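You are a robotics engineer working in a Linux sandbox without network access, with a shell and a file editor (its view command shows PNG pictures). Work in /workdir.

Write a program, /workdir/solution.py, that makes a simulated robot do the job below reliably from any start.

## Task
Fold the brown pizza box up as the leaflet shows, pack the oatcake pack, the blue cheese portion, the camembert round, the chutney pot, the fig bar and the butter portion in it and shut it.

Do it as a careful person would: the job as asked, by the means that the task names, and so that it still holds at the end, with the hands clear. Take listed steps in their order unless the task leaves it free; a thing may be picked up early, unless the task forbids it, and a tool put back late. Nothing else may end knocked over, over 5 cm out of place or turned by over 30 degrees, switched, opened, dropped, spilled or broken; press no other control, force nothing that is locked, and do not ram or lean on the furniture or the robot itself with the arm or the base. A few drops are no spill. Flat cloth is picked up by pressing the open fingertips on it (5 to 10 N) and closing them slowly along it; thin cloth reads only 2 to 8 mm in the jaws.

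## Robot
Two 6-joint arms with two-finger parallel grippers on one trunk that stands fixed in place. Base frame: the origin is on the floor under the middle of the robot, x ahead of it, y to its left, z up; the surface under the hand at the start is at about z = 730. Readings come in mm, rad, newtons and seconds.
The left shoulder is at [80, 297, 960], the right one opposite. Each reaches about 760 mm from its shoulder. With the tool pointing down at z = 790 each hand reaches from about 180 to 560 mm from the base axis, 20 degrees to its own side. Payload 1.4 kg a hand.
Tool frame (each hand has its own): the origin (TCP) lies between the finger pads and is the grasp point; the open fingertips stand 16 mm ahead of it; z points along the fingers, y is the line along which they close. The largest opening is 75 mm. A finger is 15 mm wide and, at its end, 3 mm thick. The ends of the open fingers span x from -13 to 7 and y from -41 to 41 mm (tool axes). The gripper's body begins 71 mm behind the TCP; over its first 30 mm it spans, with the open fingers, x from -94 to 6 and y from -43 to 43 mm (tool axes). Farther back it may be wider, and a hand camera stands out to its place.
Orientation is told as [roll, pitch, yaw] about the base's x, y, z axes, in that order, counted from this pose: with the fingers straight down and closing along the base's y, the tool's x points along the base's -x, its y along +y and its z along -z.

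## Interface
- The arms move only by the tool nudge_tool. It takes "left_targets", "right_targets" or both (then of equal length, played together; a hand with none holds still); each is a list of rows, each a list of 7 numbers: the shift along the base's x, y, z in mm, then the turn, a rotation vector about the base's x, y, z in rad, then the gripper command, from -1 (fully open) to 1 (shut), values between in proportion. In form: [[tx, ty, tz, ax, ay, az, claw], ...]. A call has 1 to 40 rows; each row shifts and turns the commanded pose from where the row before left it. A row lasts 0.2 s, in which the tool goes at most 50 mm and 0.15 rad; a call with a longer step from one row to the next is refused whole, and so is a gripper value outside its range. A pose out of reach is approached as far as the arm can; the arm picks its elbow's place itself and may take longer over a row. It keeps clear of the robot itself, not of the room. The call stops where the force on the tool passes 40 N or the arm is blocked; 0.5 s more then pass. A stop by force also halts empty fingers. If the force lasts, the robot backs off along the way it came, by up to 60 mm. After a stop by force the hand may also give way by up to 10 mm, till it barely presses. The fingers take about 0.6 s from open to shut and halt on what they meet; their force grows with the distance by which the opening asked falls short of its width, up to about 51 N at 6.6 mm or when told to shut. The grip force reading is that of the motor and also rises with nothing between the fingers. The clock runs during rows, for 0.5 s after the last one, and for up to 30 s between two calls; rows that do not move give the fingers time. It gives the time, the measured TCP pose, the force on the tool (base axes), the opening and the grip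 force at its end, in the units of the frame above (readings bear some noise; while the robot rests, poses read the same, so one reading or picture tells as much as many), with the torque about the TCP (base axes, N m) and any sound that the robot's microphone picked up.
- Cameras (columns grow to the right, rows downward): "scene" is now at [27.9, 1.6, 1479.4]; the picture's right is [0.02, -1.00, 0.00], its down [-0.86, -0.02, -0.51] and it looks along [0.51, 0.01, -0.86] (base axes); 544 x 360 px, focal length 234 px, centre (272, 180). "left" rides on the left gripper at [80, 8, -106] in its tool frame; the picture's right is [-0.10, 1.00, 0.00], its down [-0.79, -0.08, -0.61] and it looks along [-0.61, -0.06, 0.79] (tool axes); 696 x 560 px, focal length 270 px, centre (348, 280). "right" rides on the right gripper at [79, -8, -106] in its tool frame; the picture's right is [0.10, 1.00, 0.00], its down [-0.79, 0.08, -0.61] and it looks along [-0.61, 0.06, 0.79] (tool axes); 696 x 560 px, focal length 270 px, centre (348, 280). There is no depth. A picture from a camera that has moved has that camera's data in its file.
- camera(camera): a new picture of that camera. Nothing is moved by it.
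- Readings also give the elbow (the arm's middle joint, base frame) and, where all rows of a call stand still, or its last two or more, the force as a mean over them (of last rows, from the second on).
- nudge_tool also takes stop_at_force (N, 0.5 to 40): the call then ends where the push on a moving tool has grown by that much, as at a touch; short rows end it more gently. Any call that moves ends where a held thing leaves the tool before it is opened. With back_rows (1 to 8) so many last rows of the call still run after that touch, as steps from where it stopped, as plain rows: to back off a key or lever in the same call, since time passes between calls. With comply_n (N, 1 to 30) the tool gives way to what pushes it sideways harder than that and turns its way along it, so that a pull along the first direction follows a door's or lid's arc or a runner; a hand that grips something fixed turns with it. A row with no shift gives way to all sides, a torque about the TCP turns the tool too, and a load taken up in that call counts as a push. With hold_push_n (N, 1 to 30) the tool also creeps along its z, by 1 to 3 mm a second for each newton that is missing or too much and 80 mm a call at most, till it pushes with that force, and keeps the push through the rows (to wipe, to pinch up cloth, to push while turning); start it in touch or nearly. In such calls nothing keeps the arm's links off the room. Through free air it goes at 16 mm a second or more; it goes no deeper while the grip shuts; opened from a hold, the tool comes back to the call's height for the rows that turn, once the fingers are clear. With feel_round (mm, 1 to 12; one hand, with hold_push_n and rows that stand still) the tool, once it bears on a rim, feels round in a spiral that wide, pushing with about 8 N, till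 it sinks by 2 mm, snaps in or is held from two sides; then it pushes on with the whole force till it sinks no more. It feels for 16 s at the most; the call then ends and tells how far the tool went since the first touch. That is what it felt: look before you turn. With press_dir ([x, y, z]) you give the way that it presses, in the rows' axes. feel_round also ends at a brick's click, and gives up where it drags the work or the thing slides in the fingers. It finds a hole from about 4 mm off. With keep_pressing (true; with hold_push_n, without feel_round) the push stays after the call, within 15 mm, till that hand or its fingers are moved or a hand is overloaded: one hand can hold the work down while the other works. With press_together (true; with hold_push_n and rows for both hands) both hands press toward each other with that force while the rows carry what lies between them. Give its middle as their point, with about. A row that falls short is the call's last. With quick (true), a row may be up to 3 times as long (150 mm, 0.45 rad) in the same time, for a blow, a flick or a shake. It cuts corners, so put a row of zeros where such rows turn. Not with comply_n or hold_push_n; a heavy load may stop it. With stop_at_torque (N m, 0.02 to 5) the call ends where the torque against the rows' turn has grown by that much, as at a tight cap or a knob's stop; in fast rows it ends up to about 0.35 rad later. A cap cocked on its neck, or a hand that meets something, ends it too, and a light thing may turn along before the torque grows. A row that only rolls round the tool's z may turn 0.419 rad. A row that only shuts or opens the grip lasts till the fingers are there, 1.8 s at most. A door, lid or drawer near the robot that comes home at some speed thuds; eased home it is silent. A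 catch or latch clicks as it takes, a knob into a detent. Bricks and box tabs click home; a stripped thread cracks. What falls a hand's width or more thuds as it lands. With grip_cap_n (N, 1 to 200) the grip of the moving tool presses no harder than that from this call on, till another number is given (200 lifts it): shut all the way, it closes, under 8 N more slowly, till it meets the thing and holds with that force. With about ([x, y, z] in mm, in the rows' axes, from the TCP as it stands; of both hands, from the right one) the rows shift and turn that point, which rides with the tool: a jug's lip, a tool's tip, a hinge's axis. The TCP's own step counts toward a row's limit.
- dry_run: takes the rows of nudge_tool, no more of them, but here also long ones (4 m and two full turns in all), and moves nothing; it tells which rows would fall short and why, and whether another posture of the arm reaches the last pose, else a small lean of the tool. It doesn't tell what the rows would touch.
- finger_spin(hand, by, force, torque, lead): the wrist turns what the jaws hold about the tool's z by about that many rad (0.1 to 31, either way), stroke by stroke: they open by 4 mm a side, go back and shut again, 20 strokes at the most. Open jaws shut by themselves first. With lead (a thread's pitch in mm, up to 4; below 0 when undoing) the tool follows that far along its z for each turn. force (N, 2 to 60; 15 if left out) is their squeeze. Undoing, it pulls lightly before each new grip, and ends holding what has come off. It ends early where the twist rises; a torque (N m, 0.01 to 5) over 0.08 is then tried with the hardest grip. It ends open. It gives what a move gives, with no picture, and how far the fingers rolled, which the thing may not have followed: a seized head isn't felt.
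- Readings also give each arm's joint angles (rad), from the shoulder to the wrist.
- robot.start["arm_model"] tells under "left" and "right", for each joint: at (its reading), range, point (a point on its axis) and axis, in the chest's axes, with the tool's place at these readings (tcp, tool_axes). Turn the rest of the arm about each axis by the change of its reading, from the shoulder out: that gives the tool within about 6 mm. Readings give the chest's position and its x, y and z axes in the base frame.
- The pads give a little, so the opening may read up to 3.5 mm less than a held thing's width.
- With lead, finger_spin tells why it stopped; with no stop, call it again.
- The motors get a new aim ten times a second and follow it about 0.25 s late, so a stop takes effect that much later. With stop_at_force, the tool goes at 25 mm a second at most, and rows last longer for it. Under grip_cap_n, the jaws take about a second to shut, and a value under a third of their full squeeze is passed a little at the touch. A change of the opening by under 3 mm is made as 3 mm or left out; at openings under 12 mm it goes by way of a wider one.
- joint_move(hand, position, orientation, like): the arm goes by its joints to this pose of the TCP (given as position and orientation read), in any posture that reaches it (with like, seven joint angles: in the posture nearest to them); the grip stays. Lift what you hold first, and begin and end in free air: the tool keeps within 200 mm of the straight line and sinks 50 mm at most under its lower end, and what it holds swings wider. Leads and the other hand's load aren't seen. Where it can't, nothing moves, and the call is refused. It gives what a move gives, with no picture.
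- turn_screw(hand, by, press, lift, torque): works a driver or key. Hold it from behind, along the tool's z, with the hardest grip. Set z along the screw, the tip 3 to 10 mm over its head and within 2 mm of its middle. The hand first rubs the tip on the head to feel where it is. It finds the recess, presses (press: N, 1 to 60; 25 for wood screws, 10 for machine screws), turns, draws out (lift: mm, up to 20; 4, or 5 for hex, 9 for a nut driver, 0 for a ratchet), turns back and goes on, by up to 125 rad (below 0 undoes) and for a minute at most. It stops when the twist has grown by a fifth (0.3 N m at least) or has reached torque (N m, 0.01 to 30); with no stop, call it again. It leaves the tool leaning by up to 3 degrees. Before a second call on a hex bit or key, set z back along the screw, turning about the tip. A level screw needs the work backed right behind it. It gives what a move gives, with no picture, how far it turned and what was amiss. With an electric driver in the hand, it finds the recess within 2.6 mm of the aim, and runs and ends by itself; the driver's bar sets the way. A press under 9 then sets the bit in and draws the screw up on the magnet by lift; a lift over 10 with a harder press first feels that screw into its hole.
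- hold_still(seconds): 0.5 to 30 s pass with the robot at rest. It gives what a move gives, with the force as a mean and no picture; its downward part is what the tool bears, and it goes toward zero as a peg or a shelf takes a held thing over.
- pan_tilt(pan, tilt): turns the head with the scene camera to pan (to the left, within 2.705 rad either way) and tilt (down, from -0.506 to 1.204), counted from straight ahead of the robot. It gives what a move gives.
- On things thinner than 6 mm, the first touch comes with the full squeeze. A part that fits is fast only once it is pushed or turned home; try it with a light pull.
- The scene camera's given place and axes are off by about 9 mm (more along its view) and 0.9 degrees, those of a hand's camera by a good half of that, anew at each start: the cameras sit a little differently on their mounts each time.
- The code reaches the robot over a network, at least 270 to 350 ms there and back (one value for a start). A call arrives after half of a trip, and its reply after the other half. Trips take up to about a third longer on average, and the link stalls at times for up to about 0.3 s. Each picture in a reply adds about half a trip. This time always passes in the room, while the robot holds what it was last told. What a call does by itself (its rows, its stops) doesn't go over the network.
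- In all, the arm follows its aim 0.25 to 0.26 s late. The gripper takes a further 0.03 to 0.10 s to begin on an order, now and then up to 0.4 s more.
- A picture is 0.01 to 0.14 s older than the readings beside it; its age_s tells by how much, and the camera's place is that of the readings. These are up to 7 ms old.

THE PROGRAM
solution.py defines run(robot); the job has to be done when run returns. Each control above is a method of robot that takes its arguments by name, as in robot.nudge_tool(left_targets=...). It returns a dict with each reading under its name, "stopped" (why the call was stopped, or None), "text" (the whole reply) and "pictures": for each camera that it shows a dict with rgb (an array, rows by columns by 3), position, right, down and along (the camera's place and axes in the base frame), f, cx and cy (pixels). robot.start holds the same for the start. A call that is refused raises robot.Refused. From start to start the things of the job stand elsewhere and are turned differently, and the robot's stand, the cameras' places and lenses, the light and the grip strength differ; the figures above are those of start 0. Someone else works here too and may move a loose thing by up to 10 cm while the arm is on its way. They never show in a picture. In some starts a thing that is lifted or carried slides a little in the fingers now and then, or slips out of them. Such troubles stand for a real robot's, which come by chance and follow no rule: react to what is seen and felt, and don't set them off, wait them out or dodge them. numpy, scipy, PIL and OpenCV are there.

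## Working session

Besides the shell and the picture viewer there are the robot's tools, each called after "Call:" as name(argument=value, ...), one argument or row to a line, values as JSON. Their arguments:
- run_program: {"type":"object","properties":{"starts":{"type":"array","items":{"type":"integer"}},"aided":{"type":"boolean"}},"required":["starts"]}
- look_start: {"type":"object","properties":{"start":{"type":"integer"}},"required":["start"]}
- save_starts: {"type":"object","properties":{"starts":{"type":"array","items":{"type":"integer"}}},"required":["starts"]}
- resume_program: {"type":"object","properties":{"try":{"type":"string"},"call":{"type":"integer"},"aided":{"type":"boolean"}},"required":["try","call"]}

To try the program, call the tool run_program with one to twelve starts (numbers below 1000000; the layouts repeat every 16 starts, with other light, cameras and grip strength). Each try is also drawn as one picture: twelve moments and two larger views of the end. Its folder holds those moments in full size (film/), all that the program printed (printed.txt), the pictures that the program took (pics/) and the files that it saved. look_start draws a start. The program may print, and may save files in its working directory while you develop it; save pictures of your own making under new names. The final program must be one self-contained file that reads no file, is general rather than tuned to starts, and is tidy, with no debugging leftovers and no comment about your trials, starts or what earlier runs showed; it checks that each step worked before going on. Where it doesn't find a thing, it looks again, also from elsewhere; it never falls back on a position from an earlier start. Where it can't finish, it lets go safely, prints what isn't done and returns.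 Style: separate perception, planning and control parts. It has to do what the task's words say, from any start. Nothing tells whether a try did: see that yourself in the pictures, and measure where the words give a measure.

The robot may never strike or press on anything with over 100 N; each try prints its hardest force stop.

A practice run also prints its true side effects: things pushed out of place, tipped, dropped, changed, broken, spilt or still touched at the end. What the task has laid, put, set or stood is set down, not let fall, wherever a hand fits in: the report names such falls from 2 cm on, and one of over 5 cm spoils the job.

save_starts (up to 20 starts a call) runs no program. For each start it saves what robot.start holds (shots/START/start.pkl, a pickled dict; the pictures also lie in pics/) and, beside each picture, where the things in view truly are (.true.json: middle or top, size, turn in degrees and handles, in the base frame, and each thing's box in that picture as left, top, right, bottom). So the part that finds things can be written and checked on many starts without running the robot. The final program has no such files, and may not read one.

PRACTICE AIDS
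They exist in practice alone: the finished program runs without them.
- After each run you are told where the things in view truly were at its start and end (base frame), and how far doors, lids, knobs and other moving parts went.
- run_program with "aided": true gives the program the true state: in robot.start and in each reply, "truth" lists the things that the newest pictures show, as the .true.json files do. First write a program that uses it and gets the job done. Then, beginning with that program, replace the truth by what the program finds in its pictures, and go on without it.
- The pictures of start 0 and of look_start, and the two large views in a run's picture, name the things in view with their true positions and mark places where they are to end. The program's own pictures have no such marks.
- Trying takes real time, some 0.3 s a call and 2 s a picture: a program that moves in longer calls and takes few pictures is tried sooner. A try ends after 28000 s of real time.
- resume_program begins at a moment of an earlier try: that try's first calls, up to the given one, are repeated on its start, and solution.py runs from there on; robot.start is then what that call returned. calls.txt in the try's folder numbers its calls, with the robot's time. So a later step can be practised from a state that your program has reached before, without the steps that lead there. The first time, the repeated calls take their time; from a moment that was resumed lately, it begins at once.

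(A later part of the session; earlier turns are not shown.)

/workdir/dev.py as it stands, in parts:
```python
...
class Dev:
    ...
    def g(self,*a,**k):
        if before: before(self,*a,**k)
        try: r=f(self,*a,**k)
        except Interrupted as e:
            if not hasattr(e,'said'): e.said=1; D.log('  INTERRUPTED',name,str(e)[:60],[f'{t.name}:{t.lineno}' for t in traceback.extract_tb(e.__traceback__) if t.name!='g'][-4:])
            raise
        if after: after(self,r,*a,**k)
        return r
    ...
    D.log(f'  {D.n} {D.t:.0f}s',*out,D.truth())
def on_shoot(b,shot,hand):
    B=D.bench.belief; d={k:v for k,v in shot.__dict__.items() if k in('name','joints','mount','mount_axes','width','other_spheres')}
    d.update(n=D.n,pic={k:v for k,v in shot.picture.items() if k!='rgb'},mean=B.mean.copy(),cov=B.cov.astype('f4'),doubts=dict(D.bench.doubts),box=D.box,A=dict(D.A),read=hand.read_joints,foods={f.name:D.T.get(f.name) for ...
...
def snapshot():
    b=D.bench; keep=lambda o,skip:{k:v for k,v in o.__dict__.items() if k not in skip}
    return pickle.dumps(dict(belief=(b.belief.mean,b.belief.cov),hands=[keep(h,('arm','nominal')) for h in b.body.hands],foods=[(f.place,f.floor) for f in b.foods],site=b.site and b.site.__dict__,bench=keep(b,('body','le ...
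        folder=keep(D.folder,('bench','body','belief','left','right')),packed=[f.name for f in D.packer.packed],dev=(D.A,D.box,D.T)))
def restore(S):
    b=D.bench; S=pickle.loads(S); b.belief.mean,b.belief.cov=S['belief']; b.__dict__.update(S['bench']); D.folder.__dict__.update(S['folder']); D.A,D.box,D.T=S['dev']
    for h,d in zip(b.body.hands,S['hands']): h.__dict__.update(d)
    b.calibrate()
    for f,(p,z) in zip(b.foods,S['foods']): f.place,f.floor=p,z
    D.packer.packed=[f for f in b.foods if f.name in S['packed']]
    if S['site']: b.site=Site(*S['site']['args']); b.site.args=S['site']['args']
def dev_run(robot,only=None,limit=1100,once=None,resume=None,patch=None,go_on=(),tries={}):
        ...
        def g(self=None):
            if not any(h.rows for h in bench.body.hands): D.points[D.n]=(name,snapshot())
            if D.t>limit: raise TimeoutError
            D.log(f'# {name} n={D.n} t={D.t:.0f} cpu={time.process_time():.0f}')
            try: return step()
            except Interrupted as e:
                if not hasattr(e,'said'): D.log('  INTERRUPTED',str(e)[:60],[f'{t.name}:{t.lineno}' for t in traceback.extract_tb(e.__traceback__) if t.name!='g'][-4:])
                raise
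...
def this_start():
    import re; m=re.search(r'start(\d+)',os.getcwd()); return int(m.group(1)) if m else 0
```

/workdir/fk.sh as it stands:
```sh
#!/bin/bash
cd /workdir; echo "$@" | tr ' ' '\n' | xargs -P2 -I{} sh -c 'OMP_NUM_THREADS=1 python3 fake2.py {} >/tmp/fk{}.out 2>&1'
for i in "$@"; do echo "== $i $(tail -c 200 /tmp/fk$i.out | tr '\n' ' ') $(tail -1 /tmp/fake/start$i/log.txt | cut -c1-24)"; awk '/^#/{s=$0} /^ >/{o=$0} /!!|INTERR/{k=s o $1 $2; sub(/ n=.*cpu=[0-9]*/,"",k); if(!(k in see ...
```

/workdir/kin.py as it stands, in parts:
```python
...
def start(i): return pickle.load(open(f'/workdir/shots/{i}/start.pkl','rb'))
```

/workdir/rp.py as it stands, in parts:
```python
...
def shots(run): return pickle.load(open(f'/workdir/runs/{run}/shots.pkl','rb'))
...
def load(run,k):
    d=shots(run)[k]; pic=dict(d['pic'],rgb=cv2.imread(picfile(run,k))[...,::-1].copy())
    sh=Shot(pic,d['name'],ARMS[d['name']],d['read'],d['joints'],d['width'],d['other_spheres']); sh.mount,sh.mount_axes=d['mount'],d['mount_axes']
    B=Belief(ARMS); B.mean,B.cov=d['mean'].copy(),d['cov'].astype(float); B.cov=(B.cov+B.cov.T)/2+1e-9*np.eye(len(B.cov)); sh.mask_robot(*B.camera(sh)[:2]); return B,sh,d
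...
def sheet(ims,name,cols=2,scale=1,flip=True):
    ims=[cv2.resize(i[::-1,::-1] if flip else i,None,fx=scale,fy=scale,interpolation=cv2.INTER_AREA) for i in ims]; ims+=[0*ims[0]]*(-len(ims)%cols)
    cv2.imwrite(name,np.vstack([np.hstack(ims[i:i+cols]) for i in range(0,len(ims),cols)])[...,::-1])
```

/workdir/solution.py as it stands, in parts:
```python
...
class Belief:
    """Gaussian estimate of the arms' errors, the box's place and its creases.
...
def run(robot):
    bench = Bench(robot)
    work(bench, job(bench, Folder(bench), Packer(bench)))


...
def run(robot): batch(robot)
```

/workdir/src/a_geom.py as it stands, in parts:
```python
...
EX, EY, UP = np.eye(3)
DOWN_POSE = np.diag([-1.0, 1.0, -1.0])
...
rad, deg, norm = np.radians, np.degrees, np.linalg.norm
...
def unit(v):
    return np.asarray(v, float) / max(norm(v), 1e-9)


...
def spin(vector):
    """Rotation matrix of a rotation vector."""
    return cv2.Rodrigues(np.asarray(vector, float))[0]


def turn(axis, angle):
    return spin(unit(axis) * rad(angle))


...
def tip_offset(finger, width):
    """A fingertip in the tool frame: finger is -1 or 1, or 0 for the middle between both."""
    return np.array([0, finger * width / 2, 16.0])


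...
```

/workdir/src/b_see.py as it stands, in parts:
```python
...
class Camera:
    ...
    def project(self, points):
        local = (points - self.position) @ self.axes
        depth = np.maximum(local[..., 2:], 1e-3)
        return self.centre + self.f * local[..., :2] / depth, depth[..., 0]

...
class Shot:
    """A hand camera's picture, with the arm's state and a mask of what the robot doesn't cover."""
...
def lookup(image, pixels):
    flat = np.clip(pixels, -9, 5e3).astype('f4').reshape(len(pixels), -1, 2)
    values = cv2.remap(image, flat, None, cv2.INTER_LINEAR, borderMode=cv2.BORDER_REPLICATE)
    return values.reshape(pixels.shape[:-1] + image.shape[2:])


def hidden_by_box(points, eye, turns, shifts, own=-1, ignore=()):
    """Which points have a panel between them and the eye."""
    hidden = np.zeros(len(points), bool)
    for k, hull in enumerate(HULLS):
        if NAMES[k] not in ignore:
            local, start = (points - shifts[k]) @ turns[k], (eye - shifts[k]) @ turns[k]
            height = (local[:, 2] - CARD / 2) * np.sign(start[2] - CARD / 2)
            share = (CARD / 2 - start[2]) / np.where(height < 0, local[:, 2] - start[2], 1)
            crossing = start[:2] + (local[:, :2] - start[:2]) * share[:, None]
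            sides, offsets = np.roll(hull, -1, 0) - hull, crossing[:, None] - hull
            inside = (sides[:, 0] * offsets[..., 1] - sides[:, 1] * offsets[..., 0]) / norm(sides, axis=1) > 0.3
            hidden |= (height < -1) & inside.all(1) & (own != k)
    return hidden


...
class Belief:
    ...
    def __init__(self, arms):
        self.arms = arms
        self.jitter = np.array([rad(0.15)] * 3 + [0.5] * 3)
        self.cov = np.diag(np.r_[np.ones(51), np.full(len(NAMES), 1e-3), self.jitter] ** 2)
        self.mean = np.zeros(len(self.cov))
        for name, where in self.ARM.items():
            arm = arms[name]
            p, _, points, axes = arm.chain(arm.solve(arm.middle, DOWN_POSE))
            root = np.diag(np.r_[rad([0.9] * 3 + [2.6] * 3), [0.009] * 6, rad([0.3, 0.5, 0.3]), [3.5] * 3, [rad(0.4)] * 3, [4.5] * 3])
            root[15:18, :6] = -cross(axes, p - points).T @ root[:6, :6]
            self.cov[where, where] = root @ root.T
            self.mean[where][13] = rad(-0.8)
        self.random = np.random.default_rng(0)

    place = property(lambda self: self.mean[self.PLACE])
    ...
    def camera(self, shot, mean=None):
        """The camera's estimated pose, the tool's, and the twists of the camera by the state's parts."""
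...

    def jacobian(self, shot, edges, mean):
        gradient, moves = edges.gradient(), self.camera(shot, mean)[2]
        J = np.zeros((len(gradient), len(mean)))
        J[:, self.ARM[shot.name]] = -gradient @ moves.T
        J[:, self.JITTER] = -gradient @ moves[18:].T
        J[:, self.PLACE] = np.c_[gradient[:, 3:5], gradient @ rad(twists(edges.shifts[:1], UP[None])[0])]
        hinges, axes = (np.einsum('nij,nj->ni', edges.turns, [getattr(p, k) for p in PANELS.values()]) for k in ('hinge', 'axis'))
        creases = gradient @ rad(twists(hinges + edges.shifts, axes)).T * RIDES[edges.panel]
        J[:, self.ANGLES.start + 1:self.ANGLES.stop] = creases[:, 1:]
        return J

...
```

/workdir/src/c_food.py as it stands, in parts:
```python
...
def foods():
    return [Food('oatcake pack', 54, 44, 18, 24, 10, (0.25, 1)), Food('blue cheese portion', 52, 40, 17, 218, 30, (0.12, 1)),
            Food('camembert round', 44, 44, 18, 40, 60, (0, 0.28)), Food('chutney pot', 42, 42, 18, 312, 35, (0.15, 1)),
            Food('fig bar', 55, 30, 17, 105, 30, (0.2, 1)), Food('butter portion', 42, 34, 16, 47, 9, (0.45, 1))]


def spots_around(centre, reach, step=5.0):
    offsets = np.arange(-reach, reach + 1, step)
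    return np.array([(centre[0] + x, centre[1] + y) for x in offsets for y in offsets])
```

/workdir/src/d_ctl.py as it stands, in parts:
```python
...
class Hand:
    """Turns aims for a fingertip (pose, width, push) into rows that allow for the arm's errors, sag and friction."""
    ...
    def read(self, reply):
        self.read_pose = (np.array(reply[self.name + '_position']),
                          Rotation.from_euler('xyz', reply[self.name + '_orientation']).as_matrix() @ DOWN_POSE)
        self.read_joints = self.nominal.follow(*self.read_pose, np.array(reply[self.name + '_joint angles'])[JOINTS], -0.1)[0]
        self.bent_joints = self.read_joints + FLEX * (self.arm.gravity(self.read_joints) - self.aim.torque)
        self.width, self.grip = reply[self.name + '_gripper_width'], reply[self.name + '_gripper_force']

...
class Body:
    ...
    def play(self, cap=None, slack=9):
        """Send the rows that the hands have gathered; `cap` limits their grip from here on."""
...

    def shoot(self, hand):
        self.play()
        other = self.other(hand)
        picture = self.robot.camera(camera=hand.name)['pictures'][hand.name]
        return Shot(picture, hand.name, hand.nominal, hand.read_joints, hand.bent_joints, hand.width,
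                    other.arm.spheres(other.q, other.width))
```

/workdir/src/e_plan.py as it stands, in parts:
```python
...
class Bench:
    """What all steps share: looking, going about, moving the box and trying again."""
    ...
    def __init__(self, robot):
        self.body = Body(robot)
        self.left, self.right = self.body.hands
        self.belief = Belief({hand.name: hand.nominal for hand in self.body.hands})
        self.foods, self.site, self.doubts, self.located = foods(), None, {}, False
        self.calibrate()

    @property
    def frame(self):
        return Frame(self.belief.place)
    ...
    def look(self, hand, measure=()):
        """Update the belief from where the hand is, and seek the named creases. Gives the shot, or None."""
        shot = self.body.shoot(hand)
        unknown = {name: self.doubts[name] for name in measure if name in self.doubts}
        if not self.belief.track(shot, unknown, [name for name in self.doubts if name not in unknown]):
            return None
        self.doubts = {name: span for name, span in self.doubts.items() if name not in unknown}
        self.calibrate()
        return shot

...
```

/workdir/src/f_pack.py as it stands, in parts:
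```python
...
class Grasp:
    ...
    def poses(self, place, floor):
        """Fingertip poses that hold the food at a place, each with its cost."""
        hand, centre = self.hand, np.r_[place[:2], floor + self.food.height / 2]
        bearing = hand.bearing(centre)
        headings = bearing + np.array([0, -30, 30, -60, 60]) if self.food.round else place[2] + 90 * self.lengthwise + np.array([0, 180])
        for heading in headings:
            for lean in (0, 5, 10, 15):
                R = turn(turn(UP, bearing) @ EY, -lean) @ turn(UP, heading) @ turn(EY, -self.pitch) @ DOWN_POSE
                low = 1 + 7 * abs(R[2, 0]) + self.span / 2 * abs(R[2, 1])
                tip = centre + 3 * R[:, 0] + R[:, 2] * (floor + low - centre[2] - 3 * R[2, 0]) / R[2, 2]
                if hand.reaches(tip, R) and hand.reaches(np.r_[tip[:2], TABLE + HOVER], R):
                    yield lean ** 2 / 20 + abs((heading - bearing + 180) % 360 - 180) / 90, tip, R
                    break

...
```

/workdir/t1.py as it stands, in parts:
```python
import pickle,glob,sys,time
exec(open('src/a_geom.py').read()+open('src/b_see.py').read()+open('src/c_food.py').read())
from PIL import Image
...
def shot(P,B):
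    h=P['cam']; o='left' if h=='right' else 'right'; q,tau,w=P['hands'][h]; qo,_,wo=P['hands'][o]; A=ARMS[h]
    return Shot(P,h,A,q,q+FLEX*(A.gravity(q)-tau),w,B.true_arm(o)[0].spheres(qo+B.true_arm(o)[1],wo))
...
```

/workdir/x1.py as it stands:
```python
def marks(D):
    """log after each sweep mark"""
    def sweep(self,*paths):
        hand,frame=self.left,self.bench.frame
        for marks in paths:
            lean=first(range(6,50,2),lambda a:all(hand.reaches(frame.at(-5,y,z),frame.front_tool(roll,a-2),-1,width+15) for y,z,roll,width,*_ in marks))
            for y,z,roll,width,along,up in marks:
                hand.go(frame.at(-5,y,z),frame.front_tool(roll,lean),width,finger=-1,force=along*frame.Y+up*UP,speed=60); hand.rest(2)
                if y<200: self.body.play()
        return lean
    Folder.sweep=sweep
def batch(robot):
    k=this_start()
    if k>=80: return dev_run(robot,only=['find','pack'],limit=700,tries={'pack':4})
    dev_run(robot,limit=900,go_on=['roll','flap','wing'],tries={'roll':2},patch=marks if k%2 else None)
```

```bash
cd /workdir; cat src/c_food.py; for k in 83 85 93; do awk '/> take [a-z]/{t=$0; getline; a=""; } /^    [a-z]/&&t&&!a{a=$0} / w[0-9]+ g/&&t&&$0~/ [0-9]\) e/{print t,a,$(NF-7),$(NF-6),$(NF-5),$(NF-4); t=""}' runs/059_start$k/log.txt | sed 's/  */ /g;s/at([-0-9 ]*)//'; done
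```

```text
def table_edge(views):
    """The x of the table's front edge, from (shot, camera) pairs: the longest straight break along y."""
    xs, ys = np.arange(190, 420, 2.0), np.arange(-620, 200, 5.0)
    grid = np.stack([*np.meshgrid(xs, ys, indexing='ij'), np.full((len(xs), len(ys)), TABLE)], -1)
    votes, counts = 0, 0
    for shot, camera in views:
        pixels, depth = camera.project(grid)
        colours = gaussian_filter1d(lookup(shot.colours, pixels), 2, axis=1)
        seen = (lookup(shot.clear, pixels) > 0.5) & (depth > 50)
        wood = np.median(colours[-25:][seen[-25:]], 0) if seen[-25:].any() else 0
        strange = np.minimum(norm(colours - wood, axis=2), 1.0)
        rise = np.roll(strange, 2, 0) - np.roll(strange, -2, 0)
        plain = 1 - uniform_filter1d(strange, 15, axis=0, origin=-7)
        seen &= np.roll(seen, 2, 0) & np.roll(seen, -2, 0)
        votes += (np.clip(rise / 0.15, 0, 1) * plain * seen).sum(1)
        counts += seen.sum(1)
    share = (votes / (counts + 30))[2:-2]
    return xs[2:-2][share.argmax()] if share.max() > 0.2 else xs[0]


class Food:
    """A food as a prism of one colour. Its place is x, y and the heading of its long side."""

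    def __init__(self, name, length, width, height, hue, hue_spread, saturation):
        self.name, self.length, self.width, self.height = name, length, width, height
        self.hue, self.hue_spread, self.saturation = hue, hue_spread, saturation
        self.round = length == width
        self.place, self.floor = None, TABLE + 4
        if self.round:
            angles = np.arange(24) * 15
            self.normals = np.c_[cos(angles), sin(angles)]
            self.outline = self.normals * width / 2
        else:
            sides = [(1, 0), (0, 1), (-1, 0), (0, -1)]
            self.normals = np.repeat(sides, 6, 0)
            along = np.tile(np.linspace(-0.85, 0.85, 6), 4)[:, None]
            self.outline = (self.normals + along * self.normals[:, ::-1]) * [length / 2, width / 2]

    @staticmethod
    def spread(places, vectors):
        c, s = cos(places[:, 2:]), sin(places[:, 2:])
        return np.stack([c * vectors[:, 0] - s * vectors[:, 1], s * vectors[:, 0] + c * vectors[:, 1]], -1)

    def colour_map(self, shot):
        hue, saturation, value = cv2.split(shot.hsv)
        low, high = self.saturation
        fits = np.exp(-(((hue - self.hue + 180) % 360 - 180) / self.hue_spread) ** 4)
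        fits *= np.clip((saturation - low) / 0.08 + 1, 0, 1) * np.clip((high - saturation) / 0.08 + 1, 0, 1)
        return (fits * np.clip(value / (0.15 if low else 0.25) - 0.8, 0, 1)).astype('f4')

    def fit(self, shot, camera, places, colour, gap):
        """How well the silhouette (judged `gap` mm to either side) and the colour fit at each place."""
        normals, outline = self.spread(places, self.normals), places[:, None, :2] + self.spread(places, self.outline)
        facing = ((camera.position[:2] - outline) * normals).sum(2) > 0

        def pixels(outward, height):
            return camera.project(np.concatenate([outline + outward * normals, np.full_like(outline[..., :1], height)], 2))[0]

        total, count, top = 0, 0, self.floor + self.height
        for height, weight in ((top, 1 - 0.4 * facing), (self.floor, 0.6 * facing)):
            inner, outer, beyond = (pixels(k * gap, height) for k in (-1, 1, 3))
            a, b, c = (lookup(shot.colours, p) for p in (inner, outer, beyond))
            contrast = np.maximum(norm(a - b, axis=2) - 0.4 * norm(b - c, axis=2), 0)
            weight = weight * (lookup(shot.clear, inner) > 0.5)
            total, count = total + (contrast / (contrast + 0.08) * weight).sum(1), count + weight.sum(1)
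        inside = pixels(-5, top)
        seen = lookup(shot.clear, inside) > 0.5
        coloured = (lookup(colour, inside) * seen).sum(1) / np.maximum(seen.sum(1), 1)
        return total / np.maximum(count, 22) * np.minimum(1.4 * coloured, 0.7 + 0.3 * coloured)

    def seek(self, shot, camera, spots):
        """Look for the food around the given spots; gives its best place and the quality of the fit."""
        colour = self.colour_map(shot)
        pixels = camera.project(np.c_[spots, np.full(len(spots), self.floor + self.height)])[0]
        spots = spots[lookup(cv2.blur(colour * shot.clear, (9, 9)), pixels) > 0.3]
        if not len(spots):
            return None, 0.0
        places = np.array([(*spot, yaw) for spot in spots for yaw in ([0] if self.round else range(0, 180, 20))])
        scores = np.concatenate([self.fit(shot, camera, part, colour, 4) for part in np.array_split(places, len(places) // 20000 + 1)])
        steps, results = np.array(list(np.ndindex(5, 5, 5))) - 2.0, []
        for _ in range(5):
            place = places[scores.argmax()]
            scores = np.where((abs(places - place) < (15, 15, 30)).all(1), 0, scores)
            for size, gap in ((2, 3), (1, 2), (0.5, 1.5)):
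                trials = place + steps * size * [1, 1, 0 if self.round else 2.5]
                fits = self.fit(shot, camera, trials, colour, gap)
                place = np.average(trials, 0, np.exp(60 * (fits - fits.max())))
            results.append((place, fits.max()))
        return max(results, key=lambda r: r[1])


def foods():
    return [Food('oatcake pack', 54, 44, 18, 24, 10, (0.25, 1)), Food('blue cheese portion', 52, 40, 17, 218, 30, (0.12, 1)),
            Food('camembert round', 44, 44, 18, 40, 60, (0, 0.28)), Food('chutney pot', 42, 42, 18, 312, 35, (0.15, 1)),
            Food('fig bar', 55, 30, 17, 105, 30, (0.2, 1)), Food('butter portion', 42, 34, 16, 47, 9, (0.45, 1))]


def spots_around(centre, reach, step=5.0):
    offsets = np.arange(-reach, reach + 1, step)
    return np.array([(centre[0] + x, centre[1] + y) for x in offsets for y in offsets])
 > take chutney left L1 p33 chutney 0.72  err(-16 4 0) 0 2) w24 g0
 > take camembe left L1 p33 camembe 0.64  err(-11 -2 0) 0 3) w26 g0
 > take chutney left L1 p33 chutney 0.73  err(-13 -3 0) 0 3) w25 g0
 > take camembe left L1 p25 camembe 0.59  err(-1 -6 0) -0 0) w44 g8
 > take oatcake left L1 p25 oatcake 0.86  err(-3 -2 -1) -0 0) w54 g7
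 > take fig bar left L0 p25 fig bar 0.70  err(4 -2 -2) -0 2) w30 g7
 > take butter left L1 p15 butter 0.87  err(-5 -6 -1) -0 2) w42 g6
 > take blue ch left L1 p15 blue ch 0.80  err(1 -7 -1) -0 2) w52 g6
 > take oatcake right L1 p15 oatcake 0.82  err(0 -2 -0) 0 1) w54 g4
 > take blue ch right L1 p15 blue ch 0.78  err(4 -4 -2) -0 1) w52 g6
 > take camembe right L1 p15 camembe 0.72  err(4 -3 0) 0 -5) w43 g4
 > take fig bar left L0 p33 fig bar 0.75  err(-4 1 -0) 0 1) w30 g8
 > take chutney left L1 p25 chutney 0.78  err(-5 -2 0) 0 3) w41 g6
 > take butter left L1 p25 butter 0.83  err(-2 -2 -1) 0 3) w42 g6
 > take blue ch right L1 p15 blue ch 0.84  err(-5 1 -0) 0 -4) w52 g6
 > take oatcake left L1 p25 oatcake 0.83  err(1 -3 -1) -1 -1) w54 g7
```

```bash
cd /workdir; ls shots | tr '\n' ' '; cat > t12.py <<'E'
from rp import *
ims=[]
for k in (0,3,5,6):
    S=pickle.load(open(f'shots/{k}/start.pkl','rb')); h='left'; pic=S['pictures'][h]; H=Hand(h,S)
    sh=Shot(pic,h,H.nominal,H.read_joints,H.bent_joints,H.width,np.zeros((0,4)))
    print(k,sh.mount.round(1),pic['f'],pic['cx'],pic['cy'],H.width)
    cam=Camera(pic,sh.mount,sh.mount_axes); im=cv2.resize(sh.rgb[230:400,250:470],None,fx=3,fy=3,interpolation=cv2.INTER_CUBIC)
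    for s in(-1,1):
        for x in(-6,7):
            for y in (0,3):
                u,v=cam.project(np.array([x,s*(H.width/2+y),16.]))[0]; cv2.circle(im,(int((u-250)*3+1),int((v-230)*3+1)),2,(255,0,0),-1)
    ims.append(im)
sheet(ims,'v/a.png',flip=False,scale=0.9)
E
python3 t12.py
```

```text
0 1 10 11 12 13 14 15 2 3 4 5 6 7 8 9 0 [  78.3    8.8 -105.9] 269.5 348.0 280.0 74.9
3 [  78.6    9.1 -105.8] 269.5 348.0 280.0 75.1
5 [  80.1    5.6 -106. ] 269.5 348.0 280.0 75.0
6 [  78.2    9.4 -106. ] 269.5 348.0 280.0 75.0
```

View /workdir/v/a.png

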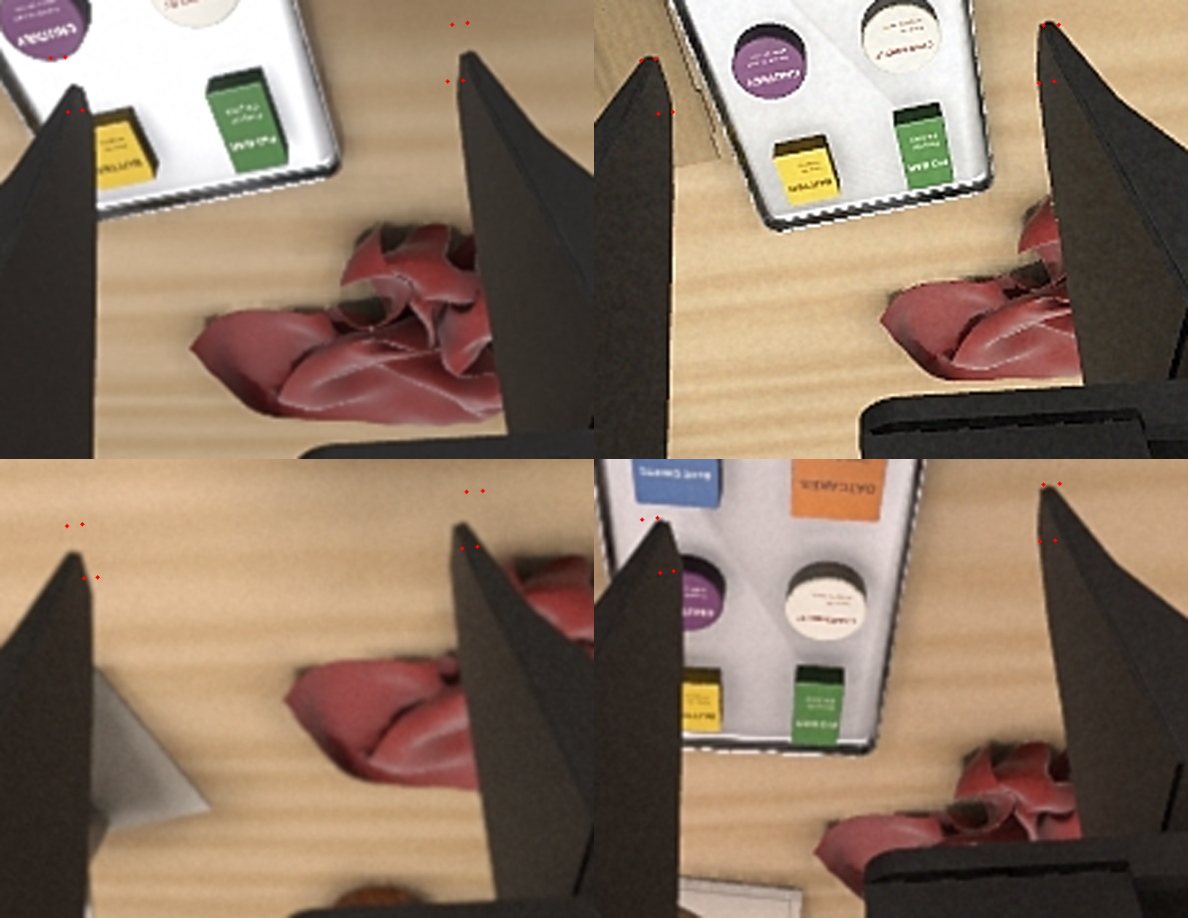

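```bash
cd /workdir; cat > t12.py <<'E'
from rp import *
def find_tip(shot,camera,side,reach=26):
    """camera in tool frame"""
    y=shot.width/2
    outline=np.array([(-30,y,-15),(-6,y,16),(7,y+0.5,16),(7,y+2.5,16),(7,y+5,0),(7,y+8,-15)])*[1,side,1]
    corners=camera.project(outline)[0]
    shares=np.linspace(0.1,0.9,7)[:,None,None]
    points=(corners[:-1]+np.diff(corners,axis=0)*shares).reshape(-1,2)
    normals=np.diff(corners,axis=0)[:,::-1]*[1,-1]*side
    normals=np.tile(normals/norm(normals,axis=1)[:,None],(7,1))
    best=np.zeros(2)
    for span,step in ((reach,1),(1,0.2)):
        shifts=spots_around(best,span,step) if step==1 else best+spots_around((0,0),5,1)*step
        inner,outer=(lookup(shot.grey,points+shifts[:,None]+k*normals) for k in (-1.5,1.5))
        contrast=np.maximum(outer-inner,0); scores=(contrast/(contrast+0.5)).mean(1); best=shifts[scores.argmax()]
    return corners[2:4].mean(0),best,scores.max()
rows=[]
runs=sorted(glob.glob('runs/05[289]_start*'))
for r in runs:
    r=os.path.basename(r)
    try: S=shots(r)
    except Exception: continue
    if not S: continue
    last=[d for d in S if d.get('ok')][-1]['after']
    for h in('right','left'):
        ks=[k for k,d in enumerate(S) if d['name']==h and d['width']>40][:3]; n=sum(d['name']==h and d.get('ok',0) for d in S)
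        out=[]
        for k in ks:
            B,sh,d=load(r,k); m=last[B.ARM[h]][18:]
            c0=Camera(sh.picture,sh.mount,sh.mount_axes); c1=Camera(sh.picture,sh.mount+m[3:],spin(m[:3])@sh.mount_axes)
            f=[find_tip(sh,c0,s) for s in(-1,1)]; g=[find_tip(sh,c1,s,1)[0] for s in(-1,1)]
            out.append(np.r_[f[0][1],f[1][1],f[0][0]+f[0][1]-g[0],f[1][0]+f[1][1]-g[1],100*f[0][2],100*f[1][2]])
        if out: out=np.array(out); rows.append(np.r_[h=='left',n,np.median(out,0),np.ptp(out[:,:4],axis=0).max()])
rows=np.array(rows); np.set_printoptions(linewidth=150,suppress=True)
for h in(0,1):
    R=rows[rows[:,0]==h]; print(len(R),'mean',R.mean(0).round(1)); print('   std ',R.std(0).round(1)); print(R[-6:].round(0).astype(int))
E
python3 t12.py
```

```text
21 mean [ 0.  27.7  0.2  0.8  1.4  0.6 -1.3  3.8  1.4  3.7 58.8 63.2  2. ]
   std  [ 0.  10.1  7.7  6.5  8.6  6.3  1.4  1.7  1.6  1.8  3.5  4.2  0.6]
[[  0  30  -5 -10   1  -9  -3   4   0   4  54  63   2]
 [  0  30   8  -6  13  -5  -3   4   1   4  58  57   3]
 [  0  35  -3  13  -8  13  -2   3   0   3  61  62   2]
 [  0   3  13   3  15   2   2   3   5   2  58  57   1]
 [  0   6   6   3   0   2   0   1   0   1  57  62   2]
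 [  0   4   8  -7   0  -8   0   0   0  -1  63  68   2]]
21 mean [ 1.   2.4 -1.3  3.8 -1.3  4.4 -1.6  4.5 -0.8  5.  65.6 62.   1. ]
   std  [0.  2.4 6.8 6.1 8.  6.5 4.1 5.  4.  5.4 4.4 4.6 0.9]
[[  1   1  -1   6  14   4  -2   3   8   2  68  59   0]
 [  1   1  -3  13   1  14  -4   9   0  10  64  54   1]
 [  1   1   6   2  10   2   2   3   5   3  68  60   1]
 [  1  11 -12   5 -12   7   2  10   3  12  65  65   3]
 [  1   5 -16   6 -19   9  -6   0  -5   3  60  53   2]
 [  1   7  -5   0  -5   2  -4   6  -5   8  66  66   2]]
```

```bash
cd /workdir; python3 - <<'E'
def edit(f):
    global s,fn
    if fn: open(fn,'w').write(s)
    fn=f; s=open(f).read() if f else None
fn=None
def rep(a,b):
    global s
    assert s.count(a)==1,(s.count(a),a); s=s.replace(a,b)
edit('src/b_see.py')
rep('''def hidden_by_box(''','''def spots_around(centre, reach, step=5.0):
    offsets = np.arange(-reach, reach + step / 2, step)
    return np.array([(centre[0] + x, centre[1] + y) for x in offsets for y in offsets])


def fingertip_offset(shot, camera, finger):
    """How many pixels a dark fingertip shows off its place for a camera in the tool frame, and how clearly."""
    outline = np.array([(-32, 0.7, -15), (-8, 0.7, 16), (5, 1.2, 16), (5, 3.2, 16), (5, 5.7, 0), (5, 8.7, -15)])
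    corners = camera.project((outline + [0, shot.width / 2, 0]) * [1, finger, 1])[0]
    sides, offset = np.diff(corners, axis=0), np.zeros(2)
    points = (corners[:-1] + sides * np.linspace(0.1, 0.9, 7)[:, None, None]).reshape(-1, 2)
    normals = np.tile(sides[:, ::-1] * [finger, -finger] / norm(sides, axis=1)[:, None], (7, 1))
    for reach, step in ((30, 1), (1, 0.2)):
        offsets = spots_around(offset, reach, step)
        inner, outer = (lookup(shot.grey, points + offsets[:, None] + k * normals) for k in (-1.5, 1.5))
        contrast = np.maximum(outer - inner, 0)
        scores = (contrast / (contrast + 0.5)).mean(1)
        offset = offsets[scores.argmax()]
    return offset, scores.max()


def hidden_by_box(''')
rep('''        self.random = np.random.default_rng(0)
''','''        self.random, self.mount_checks = np.random.default_rng(0), dict.fromkeys(arms, 0)
''')
rep('''    def jacobian(self''','''    def check_mount(self, shot):
        """Learn how a camera sits on its hand from where its first pictures show the open fingertips."""
        def camera(mount):
            return Camera(shot.picture, shot.mount + mount[3:], spin(mount[:3]) @ shot.mount_axes)

        if shot.width < 55 or self.mount_checks[shot.name] >= 6:
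            return
        where = np.arange(len(self.mean))[self.ARM[shot.name]][18:]
        for finger in (-1, 1):
            mount, tip, J = self.mean[where], tip_offset(finger, shot.width) + 5 * EX, np.zeros((2, len(self.mean)))
            offset, quality = fingertip_offset(shot, camera(mount), finger)
            pixels = np.array([camera(mount + step).project(tip)[0] for step in np.eye(7, 6, -1) * 1e-4])
            J[:, where] = (pixels[1:] - pixels[0]).T / 1e-4
            weight = np.linalg.inv(J @ self.cov @ J.T + 3 * np.eye(2))
            if quality > 0.45 and offset @ weight @ offset < 16:
                gain = self.cov @ J.T @ weight
                self.mean, self.cov = self.mean + gain @ offset, self.cov - gain @ J @ self.cov
                self.mount_checks[shot.name] += 1

    def jacobian(self''')
edit('src/c_food.py')
s=s[:s.index('\n\ndef spots_around')]
edit('src/d_ctl.py')
rep('''    def shoot(self, hand):
        self.play()
        other = self.other(hand)
        picture = self.robot.camera(camera=hand.name)['pictures'][hand.name]
''','''    def shoot(self, hand, picture=None):
        self.play()
        other = self.other(hand)
        picture = picture or self.robot.camera(camera=hand.name)['pictures'][hand.name]
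''')
edit('src/e_plan.py')
rep('''        self.foods, self.site, self.doubts, self.located = foods(), None, {}, False
''','''        self.foods, self.site, self.doubts, self.located = foods(), None, {}, False
        for hand in self.body.hands:
            if hand.name in robot.start['pictures']:
                self.belief.check_mount(self.body.shoot(hand, robot.start['pictures'][hand.name]))
''')
rep('''        shot = self.body.shoot(hand)
        unknown =''','''        shot = self.body.shoot(hand)
        self.belief.check_mount(shot)
        unknown =''')
edit('src/f_pack.py')
rep('''                tip = centre + 3 * R[:, 0] + R[:, 2] * (floor + low - centre[2] - 3 * R[2, 0]) / R[2, 2]
''','''                tip = np.r_[place[:2], floor + low] + (15 * R[2, 0] + 3) * unit(R[:, 0] * [1, 1, 0])
''')
edit('dev.py')
rep("def on_shoot(b,shot,hand):","def on_shoot(b,shot,hand,*a):")
rep("belief=(b.belief.mean,b.belief.cov),","belief=(b.belief.mean,b.belief.cov),checks=b.belief.mount_checks,")
rep("b.belief.mean,b.belief.cov=S['belief'];","b.belief.mean,b.belief.cov=S['belief']; b.belief.mount_checks=S.get('checks',b.belief.mount_checks);")
edit(None)
E
cat > t13.py <<'E'
from rp import *
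import types
for k in range(16):
    S=pickle.load(open(f'shots/{k}/start.pkl','rb')); b=Bench(types.SimpleNamespace(start=S)); B=b.belief; o=[]
    for h in b.body.hands:
        sh=b.body.shoot(h,S['pictures'][h.name]); m=B.mean[B.ARM[h.name]][18:]; c=Camera(sh.picture,sh.mount+m[3:],spin(m[:3])@sh.mount_axes)
        o.append((B.mount_checks[h.name],m[3:].round(0).astype(int).tolist(),round(max(abs(fingertip_offset(sh,c,s)[0]).max() for s in(-1,1)),1)))
    print(k,*o)
R=turn(EY,-33)@DOWN_POSE; print(R[:,2],R[:,0],(15*R[2,0]+3)*unit(R[:,0]*[1,1,0]))
E
python3 t13.py | sed 's/np.float64//g'; grep -n "pictures\|start" fake2.py | head; sed -n 1,200p fake2.py | grep -n "dev_run\|run(" 
```

```text
0 (2, [5, -2, -1], (0.4)) (2, [-6, 3, 7], (1.2))
1 (2, [12, -3, -3], (1.8)) (2, [-3, 5, 0], (0.6))
2 (2, [-1, 5, 1], (0.6)) (2, [-5, -3, 9], (1.4))
3 (2, [-1, 0, -4], (0.4)) (2, [1, 0, 0], (0.8))
4 (2, [-2, -5, -3], (0.8)) (2, [-5, 0, 5], (0.8))
5 (2, [5, 2, -1], (0.6)) (2, [-3, -2, 2], (0.4))
6 (2, [2, 0, -5], (0.8)) (2, [-4, 5, -6], (0.6))
7 (2, [-1, 3, -2], (0.2)) (2, [1, -1, -1], (0.2))
8 (2, [2, 0, -6], (1.0)) (2, [-1, 1, -1], (0.2))
9 (2, [-5, -1, 7], (1.8)) (2, [-3, 0, 0], (0.4))
10 (2, [3, 3, -4], (1.2)) (2, [6, 2, 0], (0.6))
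11 (2, [-1, 6, -4], (0.4)) (2, [4, 0, -1], (0.4))
12 (2, [-7, -1, 1], (0.8)) (2, [-7, 3, 3], (0.8))
13 (2, [1, -1, -5], (1.4)) (2, [6, 1, 4], (0.8))
14 (2, [-2, -2, -2], (0.4)) (2, [-2, 0, 0], (0.4))
15 (2, [4, 2, -6], (1.4)) (2, [0, 2, -5], (0.8))
[ 0.54463904  0.         -0.83867057] [-0.83867057  0.         -0.54463904] [ 5.16958553 -0.          0.        ]
4:G={}; exec(compile(open('/workdir/solution.py').read(),'solution.py','exec'),G); globals().update({k:v for k,v in G.items() if not k.startswith('__')})
12:        s.start=pickle.load(open(f'/workdir/shots/{i}/start.pkl','rb')); s.r={k:v for k,v in s.start.items() if k!='pictures'}; s.A={h:Arm(s.start,h) for h in('left','right')}
36:    def camera(s,camera): s.t+=.5; return dict(pictures=s.start['pictures'])
49:os.makedirs(f'/tmp/fake/start{i}',exist_ok=True); os.chdir(f'/tmp/fake/start{i}'); G['run'](Fake(i))
```

```bash
cd /workdir
python3 - <<'E'
s=open('x1.py').read(); s=s[:s.index('def batch')]+'''def batch(robot):
    k=this_start()
    dev_run(robot,limit=1250,go_on=['roll','flap','wing'],tries={'roll':2,'shut':1,'raise':3},patch=marks if k%2 else None)
'''
open('x1.py','w').write(s)
E
cat > mb.sh <<'E'
#!/bin/bash
# mb.sh : dev build that runs batch() of x1.py
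cd /workdir; (cat src/*.py dev.py x1.py; echo "def run(robot): batch(robot)") > solution.py
E
chmod +x mb.sh; ./mb.sh; N=10 ./fk.sh 1 6 9 12
```

```text
== 1 The box is folded, packed and shut.  # END n=316 t=865 base=0
== 6 The box is folded, packed and shut.  # END n=310 t=854 base=0
== 9 The box is folded, packed and shut.  # END n=319 t=872 base=0
== 12 The box is folded, packed and shut.  # END n=304 t=836 base=0
```

Call:
run_program(
  starts=[48,49,50,51,53,54,57,58,59,60,62,63],
  aided=true,
)

```text
start 48: the program ran to its end; ended at 957 s after 332 calls; force stops 0; side effects: none; picture: runs/060_start48/film.png
truly, at the start (base frame, mm): brown pizza box middle [495.0, -238.0, 731.0], turned 177.0 degrees; oatcake pack middle [366.0, 187.0, 743.0], turned -81.0 degrees; brown pizza box inside top [495.0, -240.0, 733.0], turned 177.0 degrees; blue cheese portion middle [378.0, 112.0, 742.0], turned -81.0 degrees; camembert round middle [450.0, 201.0, 743.0], turned -81.0 degrees; chutney pot middle [462.0, 127.0, 743.0], turned -81.0 degrees; fig bar middle [534.0, 216.0, 742.0], turned -81.0 degrees; butter portion middle [546.0, 141.0, 742.0], turned -81.0 degrees; brown pizza box right front ear middle [382.0, -108.0, 731.0], turned to -0.0 degrees (shut 90.0, open 0.0); brown pizza box right side middle [376.0, -233.0, 731.0], turned to 0.0 degrees (shut 90.0, open 0.0); steel tray middle [456.0, 164.0, 736.0], turned -81.0 degrees; brown pizza box front wall middle [501.0, -114.0, 731.0], turned to -0.0 degrees (shut 90.0, open 0.0); brown pizza box wall top middle [502.0, -87.0, 731.0], turned to -0.0 degrees (shut 90.0, open 0.0); brown pizza box inner wall middle [503.0, -59.0, 731.0], turned to 0.0 degrees (shut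 90.0, open 0.0); brown pizza box right back ear middle [371.0, -356.0, 731.0], turned to 0.0 degrees (shut 90.0, open 0.0); brown pizza box back wall middle [489.0, -362.0, 731.0], turned to -0.0 degrees (shut 90.0, open 0.0)
truly, at the end (base frame, mm): brown pizza box middle [411.0, -83.0, 732.0], turned -179.0 degrees; oatcake pack middle [366.0, 189.0, 743.0], turned -81.0 degrees; brown pizza box inside top [411.0, -85.0, 733.0], turned -179.0 degrees; blue cheese portion middle [378.0, 114.0, 742.0], turned -81.0 degrees; camembert round middle [450.0, 203.0, 743.0], turned -81.0 degrees; chutney pot middle [462.0, 128.0, 743.0], turned -81.0 degrees; fig bar middle [534.0, 216.0, 742.0], turned -81.0 degrees; butter portion middle [546.0, 141.0, 742.0], turned -81.0 degrees; brown pizza box lid flap middle [416.0, -421.0, 752.0], turned to 84.9 degrees (shut 90.0, open 0.0); brown pizza box right lid wing middle [323.0, -330.0, 751.0], turned to 84.4 degrees (shut 90.0, open 0.0); steel tray middle [456.0, 166.0, 736.0], turned -81.0 degrees; brown pizza box lid middle [414.0, -325.0, 731.0], turned to 0.1 degrees (shut 90.0, open 0.0); brown pizza box inner wall middle [409.0, 66.0, 771.0], turned to 58.3 degrees (shut 90.0, open 0.0); brown pizza box wall top middle [409.0, 67.0, 745.0], turned to 26.2 degrees (shut 90.0, open 0.0); brown pizza box left lid wing middle [505.0, -327.0, 751.0], turned to 87.7 degrees (shut 90.0, open 0.0); brown pizza box right front ear middle [343.0, 13.0, 758.0], turned to 87.4 degrees (shut 90.0, open 0.0)
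truly, parts that move: brown pizza box right front ear turns from 90 (shut) to 0 (open) degrees: -0 at the start, -13.6 to 151 on the way, 87.4 at the end; brown pizza box right side turns from 90 (shut) to 0 (open) degrees: 0 at the start, 0 to 142.5 on the way, 85 at the end; brown pizza box front wall turns from 90 (shut) to 0 (open) degrees: -0 at the start, -2 to 90.6 on the way, 13.4 at the end; brown pizza box wall top turns from 90 (shut) to 0 (open) degrees: -0 at the start, -0.2 to 60.1 on the way, 26.2 at the end; brown pizza box inner wall turns from 90 (shut) to 0 (open) degrees: 0 at the start, 0 to 126 on the way, 58.3 at the end; brown pizza box right back ear turns from 90 (shut) to 0 (open) degrees: 0 at the start, -13.9 to 149.9 on the way, 83 at the end; brown pizza box back wall turns from 90 (shut) to 0 (open) degrees: -0 at the start, -1 to 0.7 on the way, -0.1 at the end; brown pizza box left front ear turns from 90 (shut) to 0 (open) degrees: -0 at the start, -27.8 to 147.8 on the way, 85.6 at the end
Not done: raise the back wall; pack the foods; shut the lid

start 49: the program ran to its end; ended at 945 s after 346 calls; force stops 0; side effects: none; picture: runs/060_start49/film.png
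truly, at the start (base frame, mm): brown pizza box middle [403.0, -279.0, 731.0], turned 154.0 degrees; oatcake pack middle [350.0, 71.0, 743.0], turned -87.0 degrees; brown pizza box inside top [402.0, -281.0, 733.0], turned 154.0 degrees; blue cheese portion middle [355.0, -5.0, 742.0], turned -87.0 degrees; camembert round middle [435.0, 76.0, 743.0], turned -87.0 degrees; chutney pot middle [440.0, 0.0, 743.0], turned -87.0 degrees; fig bar middle [520.0, 81.0, 742.0], turned -87.0 degrees; butter portion middle [525.0, 5.0, 742.0], turned -87.0 degrees; brown pizza box right side middle [296.0, -228.0, 731.0], turned to 0.0 degrees (shut 90.0, open 0.0); brown pizza box right front ear middle [351.0, -115.0, 731.0], turned to -0.0 degrees (shut 90.0, open 0.0); brown pizza box front wall middle [457.0, -168.0, 731.0], turned to -0.0 degrees (shut 90.0, open 0.0); brown pizza box wall top middle [469.0, -143.0, 731.0], turned to -0.0 degrees (shut 90.0, open 0.0); brown pizza box right back ear middle [243.0, -339.0, 731.0], turned to 0.0 degrees (shut 90.0, open 0.0); brown pizza box inner wall middle [481.0, -118.0, 731.0], turned to 0.0 degrees (shut 90.0, open 0.0); brown pizza box back wall middle [349.0, -391.0, 731.0], turned to -0.0 degrees (shut 90.0, open 0.0); steel tray middle [437.0, 38.0, 736.0], turned -87.0 degrees
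truly, at the end (base frame, mm): brown pizza box middle [389.0, -91.0, 741.0], turned -179.0 degrees; oatcake pack middle [351.0, 79.0, 743.0], turned -89.0 degrees; brown pizza box inside top [389.0, -93.0, 742.0], turned -179.0 degrees; blue cheese portion middle [357.0, 37.0, 742.0], turned -89.0 degrees; camembert round middle [435.0, 82.0, 743.0], turned -87.0 degrees; chutney pot middle [438.0, 39.0, 743.0], turned -86.0 degrees; fig bar middle [520.0, 82.0, 742.0], turned -87.0 degrees; butter portion middle [524.0, 6.0, 742.0], turned -87.0 degrees; brown pizza box lid flap middle [393.0, -429.0, 752.0], turned to 84.9 degrees (shut 90.0, open 0.0); brown pizza box right lid wing middle [283.0, -338.0, 733.0], turned to 0.5 degrees (shut 90.0, open 0.0); brown pizza box lid middle [392.0, -333.0, 733.0], turned to 1.4 degrees (shut 90.0, open 0.0); brown pizza box left lid wing middle [482.0, -335.0, 752.0], turned to 86.8 degrees (shut 90.0, open 0.0); brown pizza box inner wall middle [387.0, 38.0, 804.0], turned to 53.6 degrees (shut 90.0, open 0.0); brown pizza box wall top middle [387.0, 48.0, 780.0], turned to 26.3 degrees (shut 90.0, open 0.0); brown pizza box front wall middle [387.0, 28.0, 762.0], turned to 35.0 degrees (shut 90.0, open 0.0); brown pizza box right front ear middle [321.0, 3.0, 773.0], turned to 88.6 degrees (shut 90.0, open 0.0)
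truly, parts that move: brown pizza box right side turns from 90 (shut) to 0 (open) degrees: 0 at the start, 0 to 144.2 on the way, 86 at the end; brown pizza box right front ear turns from 90 (shut) to 0 (open) degrees: -0 at the start, -18.3 to 150.4 on the way, 88.6 at the end; brown pizza box front wall turns from 90 (shut) to 0 (open) degrees: -0 at the start, -1.1 to 90.7 on the way, 35 at the end; brown pizza box wall top turns from 90 (shut) to 0 (open) degrees: -0 at the start, -0.1 to 60.1 on the way, 26.3 at the end; brown pizza box right back ear turns from 90 (shut) to 0 (open) degrees: 0 at the start, -18.7 to 150.8 on the way, 83.7 at the end; brown pizza box inner wall turns from 90 (shut) to 0 (open) degrees: 0 at the start, -1 to 124.3 on the way, 53.6 at the end; brown pizza box back wall turns from 90 (shut) to 0 (open) degrees: -0 at the start, -0.4 to 1.8 on the way, 1.2 at the end; brown pizza box left side turns from 90 (shut) to 0 (open) degrees: 0 at the start, 0 to 147.5 on the way, 87.6 at the end
Not done: raise the back wall; pack the foods; shut the lid

start 50: the program ran to its end; ended at 990 s after 343 calls; force stops 1, the hardest at 40 N; side effects: none; picture: runs/060_start50/film.png
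truly, at the start (base frame, mm): brown pizza box middle [547.0, -153.0, 731.0], turned 158.0 degrees; oatcake pack middle [490.0, 177.0, 743.0], turned 5.0 degrees; brown pizza box inside top [546.0, -154.0, 733.0], turned 158.0 degrees; blue cheese portion middle [565.0, 184.0, 742.0], turned 5.0 degrees; camembert round middle [482.0, 262.0, 743.0], turned 5.0 degrees; chutney pot middle [558.0, 268.0, 743.0], turned 5.0 degrees; fig bar middle [475.0, 347.0, 742.0], turned 5.0 degrees; butter portion middle [551.0, 353.0, 742.0], turned 5.0 degrees; brown pizza box right side middle [436.0, -109.0, 731.0], turned to 0.0 degrees (shut 90.0, open 0.0); brown pizza box right back ear middle [391.0, -223.0, 731.0], turned to 0.0 degrees (shut 90.0, open 0.0); brown pizza box right front ear middle [483.0, 7.0, 731.0], turned to -0.0 degrees (shut 90.0, open 0.0); brown pizza box back wall middle [501.0, -268.0, 731.0], turned to -0.0 degrees (shut 90.0, open 0.0); brown pizza box right lid wing middle [355.0, -341.0, 731.0], turned to 0.0 degrees (shut 90.0, open 0.0); brown pizza box front wall middle [592.0, -37.0, 731.0], turned to -0.0 degrees (shut 90.0, open 0.0); brown pizza box wall top middle [603.0, -12.0, 731.0], turned to -0.0 degrees (shut 90.0, open 0.0); brown pizza box inner wall middle [613.0, 14.0, 731.0], turned to 0.0 degrees (shut 90.0, open 0.0)
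truly, at the end (base frame, mm): brown pizza box middle [441.0, -80.0, 732.0], turned -179.0 degrees; oatcake pack middle [490.0, 177.0, 743.0], turned 5.0 degrees; brown pizza box inside top [441.0, -82.0, 733.0], turned -179.0 degrees; blue cheese portion middle [565.0, 184.0, 742.0], turned 5.0 degrees; camembert round middle [482.0, 262.0, 743.0], turned 5.0 degrees; chutney pot middle [558.0, 268.0, 743.0], turned 5.0 degrees; fig bar middle [475.0, 347.0, 742.0], turned 5.0 degrees; butter portion middle [551.0, 353.0, 742.0], turned 5.0 degrees; brown pizza box lid flap middle [444.0, -418.0, 752.0], turned to 85.1 degrees (shut 90.0, open 0.0); brown pizza box right lid wing middle [354.0, -327.0, 751.0], turned to 90.8 degrees (shut 90.0, open 0.0); steel tray middle [520.0, 265.0, 736.0], turned 5.0 degrees; brown pizza box lid middle [444.0, -322.0, 731.0], turned to 0.1 degrees (shut 90.0, open 0.0); brown pizza box inner wall middle [440.0, 67.0, 772.0], turned to 59.9 degrees (shut 90.0, open 0.0); brown pizza box wall top middle [440.0, 69.0, 747.0], turned to 26.4 degrees (shut 90.0, open 0.0); brown pizza box left lid wing middle [534.0, -325.0, 751.0], turned to 87.8 degrees (shut 90.0, open 0.0); brown pizza box right front ear middle [372.0, 20.0, 759.0], turned to 80.6 degrees (shut 90.0, open 0.0)
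truly, parts that move: brown pizza box right side turns from 90 (shut) to 0 (open) degrees: 0 at the start, 0 to 138.8 on the way, 82.8 at the end; brown pizza box right back ear turns from 90 (shut) to 0 (open) degrees: 0 at the start, -6.5 to 149.9 on the way, 83 at the end; brown pizza box right front ear turns from 90 (shut) to 0 (open) degrees: -0 at the start, -6.4 to 150.3 on the way, 80.6 at the end; brown pizza box back wall turns from 90 (shut) to 0 (open) degrees: -0 at the start, -1.2 to 0.2 on the way, -0.1 at the end; brown pizza box right lid wing turns from 90 (shut) to 0 (open) degrees: 0 at the start, 0 to 152.7 on the way, 90.8 at the end; brown pizza box front wall turns from 90 (shut) to 0 (open) degrees: -0 at the start, -1.6 to 90.6 on the way, 15.2 at the end; brown pizza box wall top turns from 90 (shut) to 0 (open) degrees: -0 at the start, -0.1 to 60.2 on the way, 26.4 at the end; brown pizza box inner wall turns from 90 (shut) to 0 (open) degrees: 0 at the start, 0 to 127.6 on the way, 59.9 at the end
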